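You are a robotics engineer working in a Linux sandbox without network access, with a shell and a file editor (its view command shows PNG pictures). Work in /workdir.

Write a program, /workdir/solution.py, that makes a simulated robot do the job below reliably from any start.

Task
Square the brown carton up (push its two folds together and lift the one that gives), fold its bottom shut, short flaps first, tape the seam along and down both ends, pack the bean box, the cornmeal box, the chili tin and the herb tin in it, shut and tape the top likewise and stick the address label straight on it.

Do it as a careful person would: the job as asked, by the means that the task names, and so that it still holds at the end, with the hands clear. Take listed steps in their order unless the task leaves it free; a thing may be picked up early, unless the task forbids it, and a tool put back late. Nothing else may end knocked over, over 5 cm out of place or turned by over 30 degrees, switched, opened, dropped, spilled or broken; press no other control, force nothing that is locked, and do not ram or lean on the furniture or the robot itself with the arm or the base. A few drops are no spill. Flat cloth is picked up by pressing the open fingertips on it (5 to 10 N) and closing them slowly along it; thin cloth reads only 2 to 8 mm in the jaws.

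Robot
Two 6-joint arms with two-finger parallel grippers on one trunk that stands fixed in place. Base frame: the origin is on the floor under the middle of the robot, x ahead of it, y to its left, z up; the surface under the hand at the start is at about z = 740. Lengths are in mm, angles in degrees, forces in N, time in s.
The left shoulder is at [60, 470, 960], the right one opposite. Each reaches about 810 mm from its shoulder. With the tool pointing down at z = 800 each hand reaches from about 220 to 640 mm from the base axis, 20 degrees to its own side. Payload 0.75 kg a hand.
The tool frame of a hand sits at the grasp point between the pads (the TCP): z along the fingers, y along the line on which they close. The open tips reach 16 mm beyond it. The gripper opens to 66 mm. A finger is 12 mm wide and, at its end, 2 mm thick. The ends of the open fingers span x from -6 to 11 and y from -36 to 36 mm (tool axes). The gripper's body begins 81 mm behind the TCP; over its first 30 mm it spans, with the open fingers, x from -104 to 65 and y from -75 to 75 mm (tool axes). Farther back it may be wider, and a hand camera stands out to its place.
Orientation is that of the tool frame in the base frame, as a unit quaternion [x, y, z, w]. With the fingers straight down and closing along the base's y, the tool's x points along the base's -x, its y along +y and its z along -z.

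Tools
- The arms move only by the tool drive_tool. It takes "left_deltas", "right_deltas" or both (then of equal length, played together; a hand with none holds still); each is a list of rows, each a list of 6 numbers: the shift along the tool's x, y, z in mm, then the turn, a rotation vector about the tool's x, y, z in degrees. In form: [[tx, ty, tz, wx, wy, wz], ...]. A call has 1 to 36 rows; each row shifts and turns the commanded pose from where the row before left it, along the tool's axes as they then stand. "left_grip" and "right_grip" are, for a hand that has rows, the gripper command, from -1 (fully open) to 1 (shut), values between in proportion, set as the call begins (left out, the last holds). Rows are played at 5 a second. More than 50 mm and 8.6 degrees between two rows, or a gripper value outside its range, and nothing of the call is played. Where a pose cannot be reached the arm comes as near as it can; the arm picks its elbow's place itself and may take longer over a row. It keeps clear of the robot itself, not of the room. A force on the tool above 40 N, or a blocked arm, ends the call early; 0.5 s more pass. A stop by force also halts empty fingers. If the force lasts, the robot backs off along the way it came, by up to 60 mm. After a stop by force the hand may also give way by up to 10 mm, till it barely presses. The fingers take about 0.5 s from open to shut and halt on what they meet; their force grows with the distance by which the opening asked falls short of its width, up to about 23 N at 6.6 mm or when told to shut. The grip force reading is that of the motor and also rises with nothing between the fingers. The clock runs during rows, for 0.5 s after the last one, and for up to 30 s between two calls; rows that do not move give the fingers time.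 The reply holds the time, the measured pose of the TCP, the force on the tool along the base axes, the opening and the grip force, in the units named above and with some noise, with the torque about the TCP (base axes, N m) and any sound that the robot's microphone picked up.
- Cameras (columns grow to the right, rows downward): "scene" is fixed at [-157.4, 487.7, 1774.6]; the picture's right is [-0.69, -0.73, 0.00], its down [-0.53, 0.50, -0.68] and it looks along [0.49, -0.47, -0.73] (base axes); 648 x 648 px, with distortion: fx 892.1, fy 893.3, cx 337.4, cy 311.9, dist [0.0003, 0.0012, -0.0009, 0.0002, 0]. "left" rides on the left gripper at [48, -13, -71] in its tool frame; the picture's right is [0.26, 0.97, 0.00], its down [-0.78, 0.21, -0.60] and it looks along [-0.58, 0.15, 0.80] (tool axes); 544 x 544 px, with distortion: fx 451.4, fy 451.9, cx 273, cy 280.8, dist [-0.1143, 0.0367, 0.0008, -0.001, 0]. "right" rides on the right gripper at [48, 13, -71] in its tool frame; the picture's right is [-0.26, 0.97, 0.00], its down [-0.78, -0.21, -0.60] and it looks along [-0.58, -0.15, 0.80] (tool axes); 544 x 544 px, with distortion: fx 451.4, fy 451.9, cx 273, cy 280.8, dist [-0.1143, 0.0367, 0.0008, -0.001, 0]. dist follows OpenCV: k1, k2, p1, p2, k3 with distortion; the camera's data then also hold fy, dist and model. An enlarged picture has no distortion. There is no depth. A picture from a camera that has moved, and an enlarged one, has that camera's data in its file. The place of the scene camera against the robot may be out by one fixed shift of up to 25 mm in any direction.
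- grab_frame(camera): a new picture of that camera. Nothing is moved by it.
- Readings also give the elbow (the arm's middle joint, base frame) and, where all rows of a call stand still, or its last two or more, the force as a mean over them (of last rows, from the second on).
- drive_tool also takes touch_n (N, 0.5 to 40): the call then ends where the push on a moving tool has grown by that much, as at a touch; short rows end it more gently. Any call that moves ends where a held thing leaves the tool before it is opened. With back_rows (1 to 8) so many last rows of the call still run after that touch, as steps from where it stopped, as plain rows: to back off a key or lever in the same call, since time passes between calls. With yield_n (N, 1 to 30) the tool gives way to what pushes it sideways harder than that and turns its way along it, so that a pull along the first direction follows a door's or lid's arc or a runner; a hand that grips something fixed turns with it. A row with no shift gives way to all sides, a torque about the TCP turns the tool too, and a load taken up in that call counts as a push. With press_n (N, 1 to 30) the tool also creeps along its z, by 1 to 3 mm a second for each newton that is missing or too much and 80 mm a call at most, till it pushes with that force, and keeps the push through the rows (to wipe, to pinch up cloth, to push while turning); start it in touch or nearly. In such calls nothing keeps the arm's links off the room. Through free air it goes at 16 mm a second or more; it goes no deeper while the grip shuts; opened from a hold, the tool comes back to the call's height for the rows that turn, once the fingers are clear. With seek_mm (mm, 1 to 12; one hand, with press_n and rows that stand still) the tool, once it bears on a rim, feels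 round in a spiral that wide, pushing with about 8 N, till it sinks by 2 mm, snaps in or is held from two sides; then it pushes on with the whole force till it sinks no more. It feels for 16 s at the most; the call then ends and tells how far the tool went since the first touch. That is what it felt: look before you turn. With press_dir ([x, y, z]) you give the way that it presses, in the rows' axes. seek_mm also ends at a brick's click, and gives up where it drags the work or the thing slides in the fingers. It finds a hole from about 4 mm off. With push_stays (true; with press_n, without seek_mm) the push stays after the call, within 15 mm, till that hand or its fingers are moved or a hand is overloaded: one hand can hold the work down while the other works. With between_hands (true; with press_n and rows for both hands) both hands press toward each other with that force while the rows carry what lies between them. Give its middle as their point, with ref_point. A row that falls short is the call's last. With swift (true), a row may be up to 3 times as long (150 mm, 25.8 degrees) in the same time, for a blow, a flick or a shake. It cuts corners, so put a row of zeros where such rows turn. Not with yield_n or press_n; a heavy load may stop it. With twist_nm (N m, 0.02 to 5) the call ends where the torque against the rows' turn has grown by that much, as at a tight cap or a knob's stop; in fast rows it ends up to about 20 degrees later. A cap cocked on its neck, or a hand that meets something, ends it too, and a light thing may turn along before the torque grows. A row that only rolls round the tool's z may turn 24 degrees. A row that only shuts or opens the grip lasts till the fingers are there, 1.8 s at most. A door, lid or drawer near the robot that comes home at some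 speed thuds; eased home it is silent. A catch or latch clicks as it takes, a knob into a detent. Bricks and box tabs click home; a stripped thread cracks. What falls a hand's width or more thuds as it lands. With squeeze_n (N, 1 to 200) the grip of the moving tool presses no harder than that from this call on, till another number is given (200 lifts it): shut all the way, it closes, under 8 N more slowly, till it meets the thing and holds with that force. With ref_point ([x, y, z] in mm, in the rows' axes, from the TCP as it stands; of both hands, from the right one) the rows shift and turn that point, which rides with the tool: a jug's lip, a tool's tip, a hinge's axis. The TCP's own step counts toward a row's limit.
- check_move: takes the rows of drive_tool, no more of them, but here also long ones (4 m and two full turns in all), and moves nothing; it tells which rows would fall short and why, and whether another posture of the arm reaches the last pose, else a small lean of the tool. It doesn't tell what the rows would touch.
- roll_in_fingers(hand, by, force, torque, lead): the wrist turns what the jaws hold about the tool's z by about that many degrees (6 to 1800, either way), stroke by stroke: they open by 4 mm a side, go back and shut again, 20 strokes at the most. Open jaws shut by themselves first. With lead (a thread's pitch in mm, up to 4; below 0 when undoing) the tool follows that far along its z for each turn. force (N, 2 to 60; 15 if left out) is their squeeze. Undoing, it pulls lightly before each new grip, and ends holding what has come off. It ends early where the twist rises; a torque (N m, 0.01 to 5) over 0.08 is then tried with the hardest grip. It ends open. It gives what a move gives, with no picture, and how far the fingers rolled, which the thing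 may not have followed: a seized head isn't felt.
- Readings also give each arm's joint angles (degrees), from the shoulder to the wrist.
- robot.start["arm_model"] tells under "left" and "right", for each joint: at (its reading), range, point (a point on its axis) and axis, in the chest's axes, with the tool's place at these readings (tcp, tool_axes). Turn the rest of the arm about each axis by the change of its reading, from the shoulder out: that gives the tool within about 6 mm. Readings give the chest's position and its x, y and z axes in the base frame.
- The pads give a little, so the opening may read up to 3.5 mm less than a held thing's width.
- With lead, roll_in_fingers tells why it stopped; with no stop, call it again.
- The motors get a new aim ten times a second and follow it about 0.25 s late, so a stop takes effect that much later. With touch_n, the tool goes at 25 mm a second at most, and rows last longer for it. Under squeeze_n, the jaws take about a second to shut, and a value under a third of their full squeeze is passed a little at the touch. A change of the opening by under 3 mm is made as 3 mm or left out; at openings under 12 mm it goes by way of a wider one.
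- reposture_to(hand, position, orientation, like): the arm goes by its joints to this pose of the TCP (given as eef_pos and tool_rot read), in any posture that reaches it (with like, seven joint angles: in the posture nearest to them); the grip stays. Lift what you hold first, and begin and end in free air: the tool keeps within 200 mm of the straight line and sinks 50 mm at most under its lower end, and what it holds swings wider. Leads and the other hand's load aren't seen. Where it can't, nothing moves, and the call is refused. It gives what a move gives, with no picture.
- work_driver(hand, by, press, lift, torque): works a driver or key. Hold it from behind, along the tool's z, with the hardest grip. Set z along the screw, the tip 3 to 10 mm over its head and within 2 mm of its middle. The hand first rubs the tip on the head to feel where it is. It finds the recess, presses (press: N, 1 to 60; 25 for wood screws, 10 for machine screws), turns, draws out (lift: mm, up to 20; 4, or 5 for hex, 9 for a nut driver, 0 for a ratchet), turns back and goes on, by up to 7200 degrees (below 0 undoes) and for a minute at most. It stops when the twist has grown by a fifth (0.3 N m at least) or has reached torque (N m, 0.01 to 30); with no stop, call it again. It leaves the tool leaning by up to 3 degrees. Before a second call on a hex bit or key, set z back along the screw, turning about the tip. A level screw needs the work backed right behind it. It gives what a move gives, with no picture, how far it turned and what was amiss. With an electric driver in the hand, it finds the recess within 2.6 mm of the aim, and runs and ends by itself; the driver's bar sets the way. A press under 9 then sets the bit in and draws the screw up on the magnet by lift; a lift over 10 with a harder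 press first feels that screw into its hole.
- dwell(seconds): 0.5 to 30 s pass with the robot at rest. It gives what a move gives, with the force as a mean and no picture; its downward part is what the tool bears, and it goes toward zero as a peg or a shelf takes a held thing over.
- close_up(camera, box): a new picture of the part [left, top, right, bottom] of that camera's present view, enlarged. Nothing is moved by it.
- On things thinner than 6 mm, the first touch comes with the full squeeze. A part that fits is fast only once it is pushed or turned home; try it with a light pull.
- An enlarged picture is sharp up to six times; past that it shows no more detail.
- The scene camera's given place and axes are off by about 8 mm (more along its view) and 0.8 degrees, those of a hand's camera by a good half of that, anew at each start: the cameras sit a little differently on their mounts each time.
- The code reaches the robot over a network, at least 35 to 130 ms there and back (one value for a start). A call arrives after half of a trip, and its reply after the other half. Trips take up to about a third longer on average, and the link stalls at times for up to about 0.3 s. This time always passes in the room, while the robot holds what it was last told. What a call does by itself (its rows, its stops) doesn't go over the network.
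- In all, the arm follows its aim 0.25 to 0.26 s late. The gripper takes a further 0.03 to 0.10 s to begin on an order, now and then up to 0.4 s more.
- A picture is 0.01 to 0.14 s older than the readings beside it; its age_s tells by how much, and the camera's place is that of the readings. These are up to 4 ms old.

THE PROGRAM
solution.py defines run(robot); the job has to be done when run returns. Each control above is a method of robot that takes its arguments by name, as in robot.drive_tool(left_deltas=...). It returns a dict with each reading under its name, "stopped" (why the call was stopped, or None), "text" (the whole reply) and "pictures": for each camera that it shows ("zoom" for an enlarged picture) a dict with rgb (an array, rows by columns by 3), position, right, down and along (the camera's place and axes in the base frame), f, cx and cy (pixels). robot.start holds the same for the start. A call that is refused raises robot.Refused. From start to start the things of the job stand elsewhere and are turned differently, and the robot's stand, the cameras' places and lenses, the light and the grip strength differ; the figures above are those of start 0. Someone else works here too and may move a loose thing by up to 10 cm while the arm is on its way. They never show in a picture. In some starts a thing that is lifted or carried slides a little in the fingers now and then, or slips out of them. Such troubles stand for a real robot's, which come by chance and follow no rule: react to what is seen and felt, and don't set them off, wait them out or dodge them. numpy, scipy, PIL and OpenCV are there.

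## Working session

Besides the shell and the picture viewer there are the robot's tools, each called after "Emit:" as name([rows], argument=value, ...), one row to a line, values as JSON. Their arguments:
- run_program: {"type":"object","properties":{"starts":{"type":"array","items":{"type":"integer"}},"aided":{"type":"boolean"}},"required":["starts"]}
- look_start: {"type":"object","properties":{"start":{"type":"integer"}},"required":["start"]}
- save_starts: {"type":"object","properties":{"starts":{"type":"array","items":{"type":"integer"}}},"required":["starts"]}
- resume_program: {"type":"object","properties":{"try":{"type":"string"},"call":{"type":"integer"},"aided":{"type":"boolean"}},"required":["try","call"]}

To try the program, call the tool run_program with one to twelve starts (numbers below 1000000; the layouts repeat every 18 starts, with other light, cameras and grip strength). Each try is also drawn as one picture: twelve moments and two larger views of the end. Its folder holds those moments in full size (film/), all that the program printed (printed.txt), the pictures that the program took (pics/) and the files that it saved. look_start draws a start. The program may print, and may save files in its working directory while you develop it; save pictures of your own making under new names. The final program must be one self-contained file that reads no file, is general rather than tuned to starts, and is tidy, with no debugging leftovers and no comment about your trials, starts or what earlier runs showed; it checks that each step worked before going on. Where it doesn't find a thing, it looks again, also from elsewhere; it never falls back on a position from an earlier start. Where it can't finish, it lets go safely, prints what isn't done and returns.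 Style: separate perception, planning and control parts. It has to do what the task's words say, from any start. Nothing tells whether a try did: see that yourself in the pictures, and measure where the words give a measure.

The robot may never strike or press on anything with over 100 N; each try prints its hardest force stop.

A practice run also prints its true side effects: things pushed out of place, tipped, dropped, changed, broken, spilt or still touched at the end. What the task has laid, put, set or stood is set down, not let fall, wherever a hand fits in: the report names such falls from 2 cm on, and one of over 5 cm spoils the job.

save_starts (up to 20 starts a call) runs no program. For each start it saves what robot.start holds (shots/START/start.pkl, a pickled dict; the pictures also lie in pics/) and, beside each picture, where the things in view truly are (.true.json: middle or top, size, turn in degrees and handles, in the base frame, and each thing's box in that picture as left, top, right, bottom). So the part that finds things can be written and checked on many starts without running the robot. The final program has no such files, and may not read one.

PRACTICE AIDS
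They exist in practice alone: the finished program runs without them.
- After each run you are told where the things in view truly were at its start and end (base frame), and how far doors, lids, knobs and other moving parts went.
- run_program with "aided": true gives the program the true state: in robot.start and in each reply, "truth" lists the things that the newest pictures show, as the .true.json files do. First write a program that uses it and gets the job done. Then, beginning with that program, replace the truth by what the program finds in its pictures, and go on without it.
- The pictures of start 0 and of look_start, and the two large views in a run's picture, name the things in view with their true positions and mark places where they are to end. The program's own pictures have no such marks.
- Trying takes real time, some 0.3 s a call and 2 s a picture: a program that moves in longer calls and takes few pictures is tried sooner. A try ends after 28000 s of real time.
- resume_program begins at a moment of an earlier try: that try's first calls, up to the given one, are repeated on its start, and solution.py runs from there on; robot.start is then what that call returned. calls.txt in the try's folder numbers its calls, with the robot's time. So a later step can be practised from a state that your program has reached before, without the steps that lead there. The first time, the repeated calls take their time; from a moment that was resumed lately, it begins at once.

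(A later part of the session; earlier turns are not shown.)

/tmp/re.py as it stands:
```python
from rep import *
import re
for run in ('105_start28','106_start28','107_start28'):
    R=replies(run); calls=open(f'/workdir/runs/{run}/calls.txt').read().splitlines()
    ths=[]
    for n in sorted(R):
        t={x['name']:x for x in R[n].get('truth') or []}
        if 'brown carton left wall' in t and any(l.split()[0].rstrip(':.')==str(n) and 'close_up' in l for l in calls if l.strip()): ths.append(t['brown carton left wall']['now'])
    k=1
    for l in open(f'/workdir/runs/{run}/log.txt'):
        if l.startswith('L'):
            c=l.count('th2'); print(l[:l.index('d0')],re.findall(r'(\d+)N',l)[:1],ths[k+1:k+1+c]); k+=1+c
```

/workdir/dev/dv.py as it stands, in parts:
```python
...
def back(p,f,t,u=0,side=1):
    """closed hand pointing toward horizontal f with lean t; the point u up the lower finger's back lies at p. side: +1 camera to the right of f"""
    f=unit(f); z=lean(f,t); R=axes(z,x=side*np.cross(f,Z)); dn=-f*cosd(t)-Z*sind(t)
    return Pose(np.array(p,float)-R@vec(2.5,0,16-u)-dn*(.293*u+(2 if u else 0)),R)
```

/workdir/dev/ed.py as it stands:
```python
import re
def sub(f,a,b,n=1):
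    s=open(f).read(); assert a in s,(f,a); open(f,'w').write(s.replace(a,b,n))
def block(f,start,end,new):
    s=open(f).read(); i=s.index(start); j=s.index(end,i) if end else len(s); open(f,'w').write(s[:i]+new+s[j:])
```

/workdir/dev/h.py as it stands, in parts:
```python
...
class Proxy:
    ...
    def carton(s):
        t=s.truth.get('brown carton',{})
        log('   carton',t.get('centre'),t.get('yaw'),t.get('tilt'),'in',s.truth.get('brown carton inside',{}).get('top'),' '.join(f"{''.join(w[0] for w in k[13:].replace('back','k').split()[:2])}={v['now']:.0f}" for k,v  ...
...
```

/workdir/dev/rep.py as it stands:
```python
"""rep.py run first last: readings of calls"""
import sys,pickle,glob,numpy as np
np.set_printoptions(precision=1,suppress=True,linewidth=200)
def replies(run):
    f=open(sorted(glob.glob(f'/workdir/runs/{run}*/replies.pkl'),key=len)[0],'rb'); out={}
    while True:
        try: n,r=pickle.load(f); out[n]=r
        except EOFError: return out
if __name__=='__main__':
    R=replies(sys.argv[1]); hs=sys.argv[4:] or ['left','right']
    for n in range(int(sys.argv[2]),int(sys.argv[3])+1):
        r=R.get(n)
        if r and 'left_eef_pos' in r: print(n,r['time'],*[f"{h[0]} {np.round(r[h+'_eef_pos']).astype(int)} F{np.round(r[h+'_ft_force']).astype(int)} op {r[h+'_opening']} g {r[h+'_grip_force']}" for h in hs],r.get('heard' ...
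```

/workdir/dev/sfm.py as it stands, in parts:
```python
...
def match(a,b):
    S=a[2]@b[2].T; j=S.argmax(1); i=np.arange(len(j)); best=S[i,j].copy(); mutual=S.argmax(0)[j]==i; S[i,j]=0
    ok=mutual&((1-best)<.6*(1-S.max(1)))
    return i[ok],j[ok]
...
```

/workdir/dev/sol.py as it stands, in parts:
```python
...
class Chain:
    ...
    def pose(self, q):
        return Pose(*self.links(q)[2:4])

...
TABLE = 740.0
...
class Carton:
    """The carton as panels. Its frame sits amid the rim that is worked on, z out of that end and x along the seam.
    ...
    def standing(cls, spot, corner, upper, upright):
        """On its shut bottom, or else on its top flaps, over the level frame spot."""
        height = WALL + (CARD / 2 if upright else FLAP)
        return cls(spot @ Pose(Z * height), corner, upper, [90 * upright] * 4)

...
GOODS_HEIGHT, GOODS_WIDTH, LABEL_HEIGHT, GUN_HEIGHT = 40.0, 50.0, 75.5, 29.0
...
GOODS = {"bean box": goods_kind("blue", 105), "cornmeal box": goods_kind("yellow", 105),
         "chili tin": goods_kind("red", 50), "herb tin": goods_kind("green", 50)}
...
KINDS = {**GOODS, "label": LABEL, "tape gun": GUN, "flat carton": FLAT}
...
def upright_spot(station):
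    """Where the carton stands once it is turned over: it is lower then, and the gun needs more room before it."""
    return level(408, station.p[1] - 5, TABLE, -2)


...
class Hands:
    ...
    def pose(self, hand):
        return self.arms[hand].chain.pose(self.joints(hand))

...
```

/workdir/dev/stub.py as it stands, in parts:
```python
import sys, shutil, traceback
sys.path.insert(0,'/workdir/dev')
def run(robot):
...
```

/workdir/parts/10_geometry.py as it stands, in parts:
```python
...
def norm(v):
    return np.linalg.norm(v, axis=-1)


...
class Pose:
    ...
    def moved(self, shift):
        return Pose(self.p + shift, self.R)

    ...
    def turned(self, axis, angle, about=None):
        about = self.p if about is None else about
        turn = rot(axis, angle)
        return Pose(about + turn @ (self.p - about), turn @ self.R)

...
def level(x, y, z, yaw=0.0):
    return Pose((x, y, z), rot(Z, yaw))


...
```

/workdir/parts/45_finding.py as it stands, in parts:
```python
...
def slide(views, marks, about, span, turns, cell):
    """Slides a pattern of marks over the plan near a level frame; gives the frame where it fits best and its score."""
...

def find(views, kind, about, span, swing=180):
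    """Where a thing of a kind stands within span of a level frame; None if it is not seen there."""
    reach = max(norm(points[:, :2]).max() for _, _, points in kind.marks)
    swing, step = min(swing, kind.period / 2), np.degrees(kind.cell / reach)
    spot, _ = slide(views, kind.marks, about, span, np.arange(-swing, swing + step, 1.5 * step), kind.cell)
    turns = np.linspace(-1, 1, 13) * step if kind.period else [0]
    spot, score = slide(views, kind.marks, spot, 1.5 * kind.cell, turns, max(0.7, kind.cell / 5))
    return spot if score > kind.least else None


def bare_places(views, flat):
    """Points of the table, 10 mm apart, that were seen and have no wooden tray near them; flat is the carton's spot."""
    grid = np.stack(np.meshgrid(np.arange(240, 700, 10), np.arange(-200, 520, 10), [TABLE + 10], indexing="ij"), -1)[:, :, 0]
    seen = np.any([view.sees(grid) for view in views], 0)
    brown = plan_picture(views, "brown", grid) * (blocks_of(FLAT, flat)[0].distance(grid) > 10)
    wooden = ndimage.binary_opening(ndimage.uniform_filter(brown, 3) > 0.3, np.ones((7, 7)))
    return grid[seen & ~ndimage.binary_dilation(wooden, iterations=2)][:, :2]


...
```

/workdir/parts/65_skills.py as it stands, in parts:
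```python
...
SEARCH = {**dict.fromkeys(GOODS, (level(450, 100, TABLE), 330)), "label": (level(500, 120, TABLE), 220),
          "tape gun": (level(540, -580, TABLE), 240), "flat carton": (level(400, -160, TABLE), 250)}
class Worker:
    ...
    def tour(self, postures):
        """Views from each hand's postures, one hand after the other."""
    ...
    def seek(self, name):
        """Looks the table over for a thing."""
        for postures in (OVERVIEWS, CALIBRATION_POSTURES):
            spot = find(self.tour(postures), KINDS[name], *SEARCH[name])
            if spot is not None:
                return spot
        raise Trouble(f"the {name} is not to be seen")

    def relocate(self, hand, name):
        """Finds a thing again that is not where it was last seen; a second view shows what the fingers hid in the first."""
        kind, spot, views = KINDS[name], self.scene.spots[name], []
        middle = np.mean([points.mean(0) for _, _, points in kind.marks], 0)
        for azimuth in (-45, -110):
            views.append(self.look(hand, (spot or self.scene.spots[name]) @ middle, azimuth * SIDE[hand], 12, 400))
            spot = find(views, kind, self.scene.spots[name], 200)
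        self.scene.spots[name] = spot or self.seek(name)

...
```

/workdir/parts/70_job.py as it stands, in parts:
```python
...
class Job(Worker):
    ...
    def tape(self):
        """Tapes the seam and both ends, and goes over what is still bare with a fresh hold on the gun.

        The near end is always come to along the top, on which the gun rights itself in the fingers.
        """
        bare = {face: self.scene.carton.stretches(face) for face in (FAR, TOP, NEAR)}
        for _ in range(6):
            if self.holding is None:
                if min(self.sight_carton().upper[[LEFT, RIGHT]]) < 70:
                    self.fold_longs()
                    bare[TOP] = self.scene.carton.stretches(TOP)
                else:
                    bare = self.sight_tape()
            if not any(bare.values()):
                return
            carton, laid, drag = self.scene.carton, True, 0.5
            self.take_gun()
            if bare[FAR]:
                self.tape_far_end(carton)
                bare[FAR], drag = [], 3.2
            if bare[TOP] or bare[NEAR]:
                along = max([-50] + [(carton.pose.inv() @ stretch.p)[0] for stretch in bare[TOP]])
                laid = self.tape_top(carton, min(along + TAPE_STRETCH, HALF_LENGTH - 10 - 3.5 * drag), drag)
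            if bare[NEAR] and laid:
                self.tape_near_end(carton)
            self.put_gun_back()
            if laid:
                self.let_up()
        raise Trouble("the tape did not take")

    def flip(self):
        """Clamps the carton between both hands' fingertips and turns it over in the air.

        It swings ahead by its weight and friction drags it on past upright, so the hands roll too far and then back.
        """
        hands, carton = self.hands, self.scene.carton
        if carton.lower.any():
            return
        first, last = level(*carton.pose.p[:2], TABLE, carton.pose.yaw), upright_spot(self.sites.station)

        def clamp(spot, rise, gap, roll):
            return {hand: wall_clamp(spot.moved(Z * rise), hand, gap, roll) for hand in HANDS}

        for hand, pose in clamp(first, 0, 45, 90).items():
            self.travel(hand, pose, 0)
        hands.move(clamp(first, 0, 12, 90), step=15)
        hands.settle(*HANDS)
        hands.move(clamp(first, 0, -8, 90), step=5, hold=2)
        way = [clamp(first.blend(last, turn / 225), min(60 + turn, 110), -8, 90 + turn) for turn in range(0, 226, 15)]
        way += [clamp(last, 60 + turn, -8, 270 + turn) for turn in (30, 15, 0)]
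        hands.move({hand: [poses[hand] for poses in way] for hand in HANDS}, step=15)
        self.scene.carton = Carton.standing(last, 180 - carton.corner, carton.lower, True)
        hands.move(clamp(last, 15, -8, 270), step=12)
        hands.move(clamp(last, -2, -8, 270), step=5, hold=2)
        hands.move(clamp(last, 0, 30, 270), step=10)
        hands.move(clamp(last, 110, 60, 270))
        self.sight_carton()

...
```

```bash
cd /workdir && cat > /tmp/e1.py <<'EOF'
import sys; sys.path.insert(0,'/workdir/dev')
from ed import *
f='parts/45_finding.py'
block(f,'def find(views, kind, about, span, swing=180):','def bare_places','''def match(views, kind, about, span, swing=180):
    """Where within span of a level frame a thing of a kind fits the views best, and its score there."""
    reach = max(norm(points[:, :2]).max() for _, _, points in kind.marks)
    swing, step = min(swing, kind.period / 2), np.degrees(kind.cell / reach)
    spot, _ = slide(views, kind.marks, about, span, np.arange(-swing, swing + step, 1.5 * step), kind.cell)
    turns = np.linspace(-1, 1, 13) * step if kind.period else [0]
    return slide(views, kind.marks, spot, 1.5 * kind.cell, turns, max(0.7, kind.cell / 5))


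def find(views, kind, about, span, swing=180):
    """Where a thing of a kind stands within span of a level frame; None if it is not seen there."""
    spot, score = match(views, kind, about, span, swing)
    return spot if score > kind.least else None


def find_strayed(views, name, about, span):
    """Like find, for a thing that has been moved or has fallen: a box or tin may have come to lie on something else."""
    rises = (0, GOODS_HEIGHT, LABEL_HEIGHT) if name in GOODS else (0,)
    frames = [level(*about.p[:2], TABLE + rise, about.yaw) for rise in rises]
    spot, score = max((match(views, KINDS[name], frame, span) for frame in frames), key=lambda found: found[1])
    return spot if score > KINDS[name].least else None


''')
f='parts/65_skills.py'
sub(f,"spot = find(self.tour(postures), KINDS[name], *SEARCH[name])","spot = find_strayed(self.tour(postures), name, *SEARCH[name])")
sub(f,'''        kind, spot, views = KINDS[name], self.scene.spots[name], []
        middle = np.mean([points.mean(0) for _, _, points in kind.marks], 0)
''','''        spot, views = self.scene.spots[name], []
        middle = np.mean([points.mean(0) for _, _, points in KINDS[name].marks], 0)
''')
sub(f,"spot = find(views, kind, self.scene.spots[name], 200)","spot = find_strayed(views, name, self.scene.spots[name], 200)")
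f='parts/70_job.py'
sub(f,'''        first, last = level(*carton.pose.p[:2], TABLE, carton.pose.yaw), upright_spot(self.sites.station)
''','''        first, goal = level(*carton.pose.p[:2], TABLE, carton.pose.yaw), upright_spot(self.sites.station)
        last = goal.moved(-X * 8).turned(Z, 2.2)
''')
sub(f,"self.scene.carton = Carton.standing(last, 180 - carton.corner, carton.lower, True)","self.scene.carton = Carton.standing(goal, 180 - carton.corner, carton.lower, True)")
sub(f,'''        It swings ahead by its weight and friction drags it on past upright, so the hands roll too far and then back.
''','''        It swings ahead by its weight and friction drags it on past upright, so the hands roll too far and then back.
        The clamping force bends the arms forward, so they aim a little short.
''')
sub(f,'''        for _ in range(6):
            if self.holding is None:''','''        for _ in range(3):
            if self.holding is None:''')
EOF
./py /tmp/e1.py && ./build && cat parts/10_geometry.py | sed -n 1,135p | grep -n "def turned" -A8; printf 'from stage import *\ndef run(robot): whole(robot,tape=False)\n' > dev/exp.py; cat dev/h.py | head -80
```

```text
"""dev harness: logging proxy, checkpoints, scene peeks"""
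import pickle, os, sys, time, traceback
from sol import *
import sol, dv
np.set_printoptions(precision=1,suppress=True,linewidth=220)
log=dv.log
CAL11={'left':([-.44,-.64,.27,1.09,-.04,-.37],[3.6,.3,-9.4,-.29,.27,.17]),'right':([.62,-.01,-.62,-1.81,.6,-1.71],[-.4,.06,-1.04,-.41,-.11,-.24])}
class Proxy:
    dry=False; owed=''
    def __init__(s,robot,calls=0):
        s.r=robot; s.calls=calls; s.start=robot.start; s.Refused=robot.Refused; s.truth={}; s.hands=None; s.quiet=False; s.n=0; s.scene=None; s.tag=''; s.fresh={}; s.note(robot.start)
        with open('replies.pkl','ab') as fh: pickle.dump((calls,{a:b for a,b in robot.start.items() if a not in('pictures','text')}),fh)
    def note(s,r):
        if r.get('pictures'): s.fresh={t['name']:t for t in r.get('truth') or []}; s.truth.update(s.fresh)
    def __getattr__(s,name):
        if name.startswith('__'): raise AttributeError(name)
        def f(**k):
            r=getattr(s.r,name)(**k); s.calls+=1; s.note(r); H=s.hands
            if name=='close_up': s.owed+=str(r.get('heard') or '')
            elif s.owed: r['heard']=s.owed+' '+str(r.get('heard') or ''); s.owed=''
            with open('replies.pkl','ab') as fh: pickle.dump((s.calls,{a:b for a,b in r.items() if a not in('pictures','text')}),fh)
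            if name in('drive_tool',) and H and not s.quiet:
                H.reply=r
                for h in HANDS:
                    if h+'_deltas' in k:
                        m=H.pose(h); a=H.arms[h].aim
                        log(f"#{s.calls} {h[0]}",m.p.round().astype(int),'e',m.p-a.p,'F',H.force(h).round().astype(int),'op',r[h+'_opening'],'q',H.joints(h).astype(int),r.get('heard') or '')
            if r.get('stopped'): log('  STOP',s.calls,r['stopped'][:160])
            for x in r:
                if 'out of reach' in x: log('  OOR',s.calls,str(r[x])[:160])
            for c,p in (r.get('pictures') or {}).items():
                s.n+=1; nm=f'v{s.n:03d}_{s.tag or k.get("camera")}'; s.tag=''
                cv2.imwrite(nm+'.jpg',p['rgb'][:,:,::-1],[1,92])
                if k.get('camera')!='scene' and H:
                    pickle.dump(dict(pic=p,truth=r.get('truth'),r={a:b for a,b in H.reply.items() if a not in('pictures','truth','text')},cam=k.get('camera'),cal={h:(a.offsets,a.mount,a.chain.shoulder) for h,a in H.arms.items()}),open(nm+'.pkl','wb'))
            return r
        return f
    def peek(s,c,rad=250,tag='s'):
        v=s.scene; u=v.project(c); w=min(324,rad*v.K[0,0]/np.linalg.norm(c-v.pose.p)); u=np.clip(u,w,648-w); s.tag=tag
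        s.close_up(camera='scene',box=[int(b) for b in(u[0]-w,u[1]-w,u[0]+w,u[1]+w)])
    def carton(s):
        t=s.truth.get('brown carton',{})
        log('   carton',t.get('centre'),t.get('yaw'),t.get('tilt'),'in',s.truth.get('brown carton inside',{}).get('top'),' '.join(f"{''.join(w[0] for w in k[13:].replace('back','k').split()[:2])}={v['now']:.0f}" for k,v in sorted(s.truth.items()) if 'now' in v))
    def show(s,*names):
        for k,t in s.fresh.items():
            if any(n in k for n in names): log('   ',k,t.get('centre'),t.get('yaw'),t.get('tilt'),t.get('foot_top_z'))
def rig(robot,resume=None):
    """bench for start 11 with its known calibration"""
    P=Proxy(robot,resume[1] if resume else 0); P.scene=dv.View(pickle.load(open('/workdir/shots/11/start.pkl','rb'))['pictures']['scene'])
    H=Hands(P); P.hands=H
    for h,a in H.arms.items():
        a.offsets=vec(*CAL11[h][0]); a.mount=nudge(vec(*CAL11[h][1])); a.chain.shoulder=a.chain.shoulder-Z*3; H.adopt(h); a.opening=H.opening(h)
    return P,H
O=Pose()
ROOM=[Box(O,(200,-900,600),(900,900,740)),Box(O,(-400,-700,0),(190,700,830)),Box(Pose((590,-220,740),rot(Y,25)),(0,-240,0),(100,240,330))]
def travel(H,h,T,blocks,**k):
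    a=H.arms[h]; q=a.chain.solve(T) if isinstance(T,Pose) else T
    if slack(q)<0: raise Trouble(f'unreachable {h} {T.p} {q}')
    if a.adrift: H.anchor(h)
    H.move({h:Space(a,ROOM+blocks,H.arms[OTHER[h]]).route(q)},step=38,turn=7,**k)Traceback (most recent call last):
  File "/tmp/e1.py", line 2, in <module>
    from ed import *
  File "/workdir/dev/ed.py", line 1, in <module>
    import re
  File "/tmp/re.py", line 1, in <module>
    from rep import *
  File "/workdir/dev/rep.py", line 2, in <module>
    import sys,pickle,glob,numpy as np
    __all__.extend([x for x in dir() if re.match("[A-Z][A-Z0-9_]+$", x)])
AttributeError: module 're' has no attribute 'match' (consider renaming '/tmp/re.py' since it has the same name as the standard library module named 're' and prevents importing that standard library module)
```

```bash
cd /workdir && mv /tmp/re.py /tmp/re_old.py; ./py /tmp/e1.py && ./build && grep -n "def turned" -A6 parts/10_geometry.py; grep -n "find_strayed\|last = goal" dev/sol.py; ./py -c "
import sys; sys.path.insert(0,'dev'); import sol"; cat dev/exp.py
```

```text
92:    def turned(self, axis, angle, about=None):
93-        about = self.p if about is None else about
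94-        turn = rot(axis, angle)
95-        return Pose(about + turn @ (self.p - about), turn @ self.R)
96-
97-    def blend(self, other, share):
98-        return Pose(self.p + share * (other.p - self.p), self.R @ from_rotvec(share * rotvec(self.R.T @ other.R)))
666:def find_strayed(views, name, about, span):
1552:            spot = find_strayed(self.tour(postures), name, *SEARCH[name])
1563:            spot = find_strayed(views, name, self.scene.spots[name], 200)
2128:        last = goal.moved(-X * 8).turned(Z, 2.2)
from stage import *
def run(robot): whole(robot,tape=False)
```

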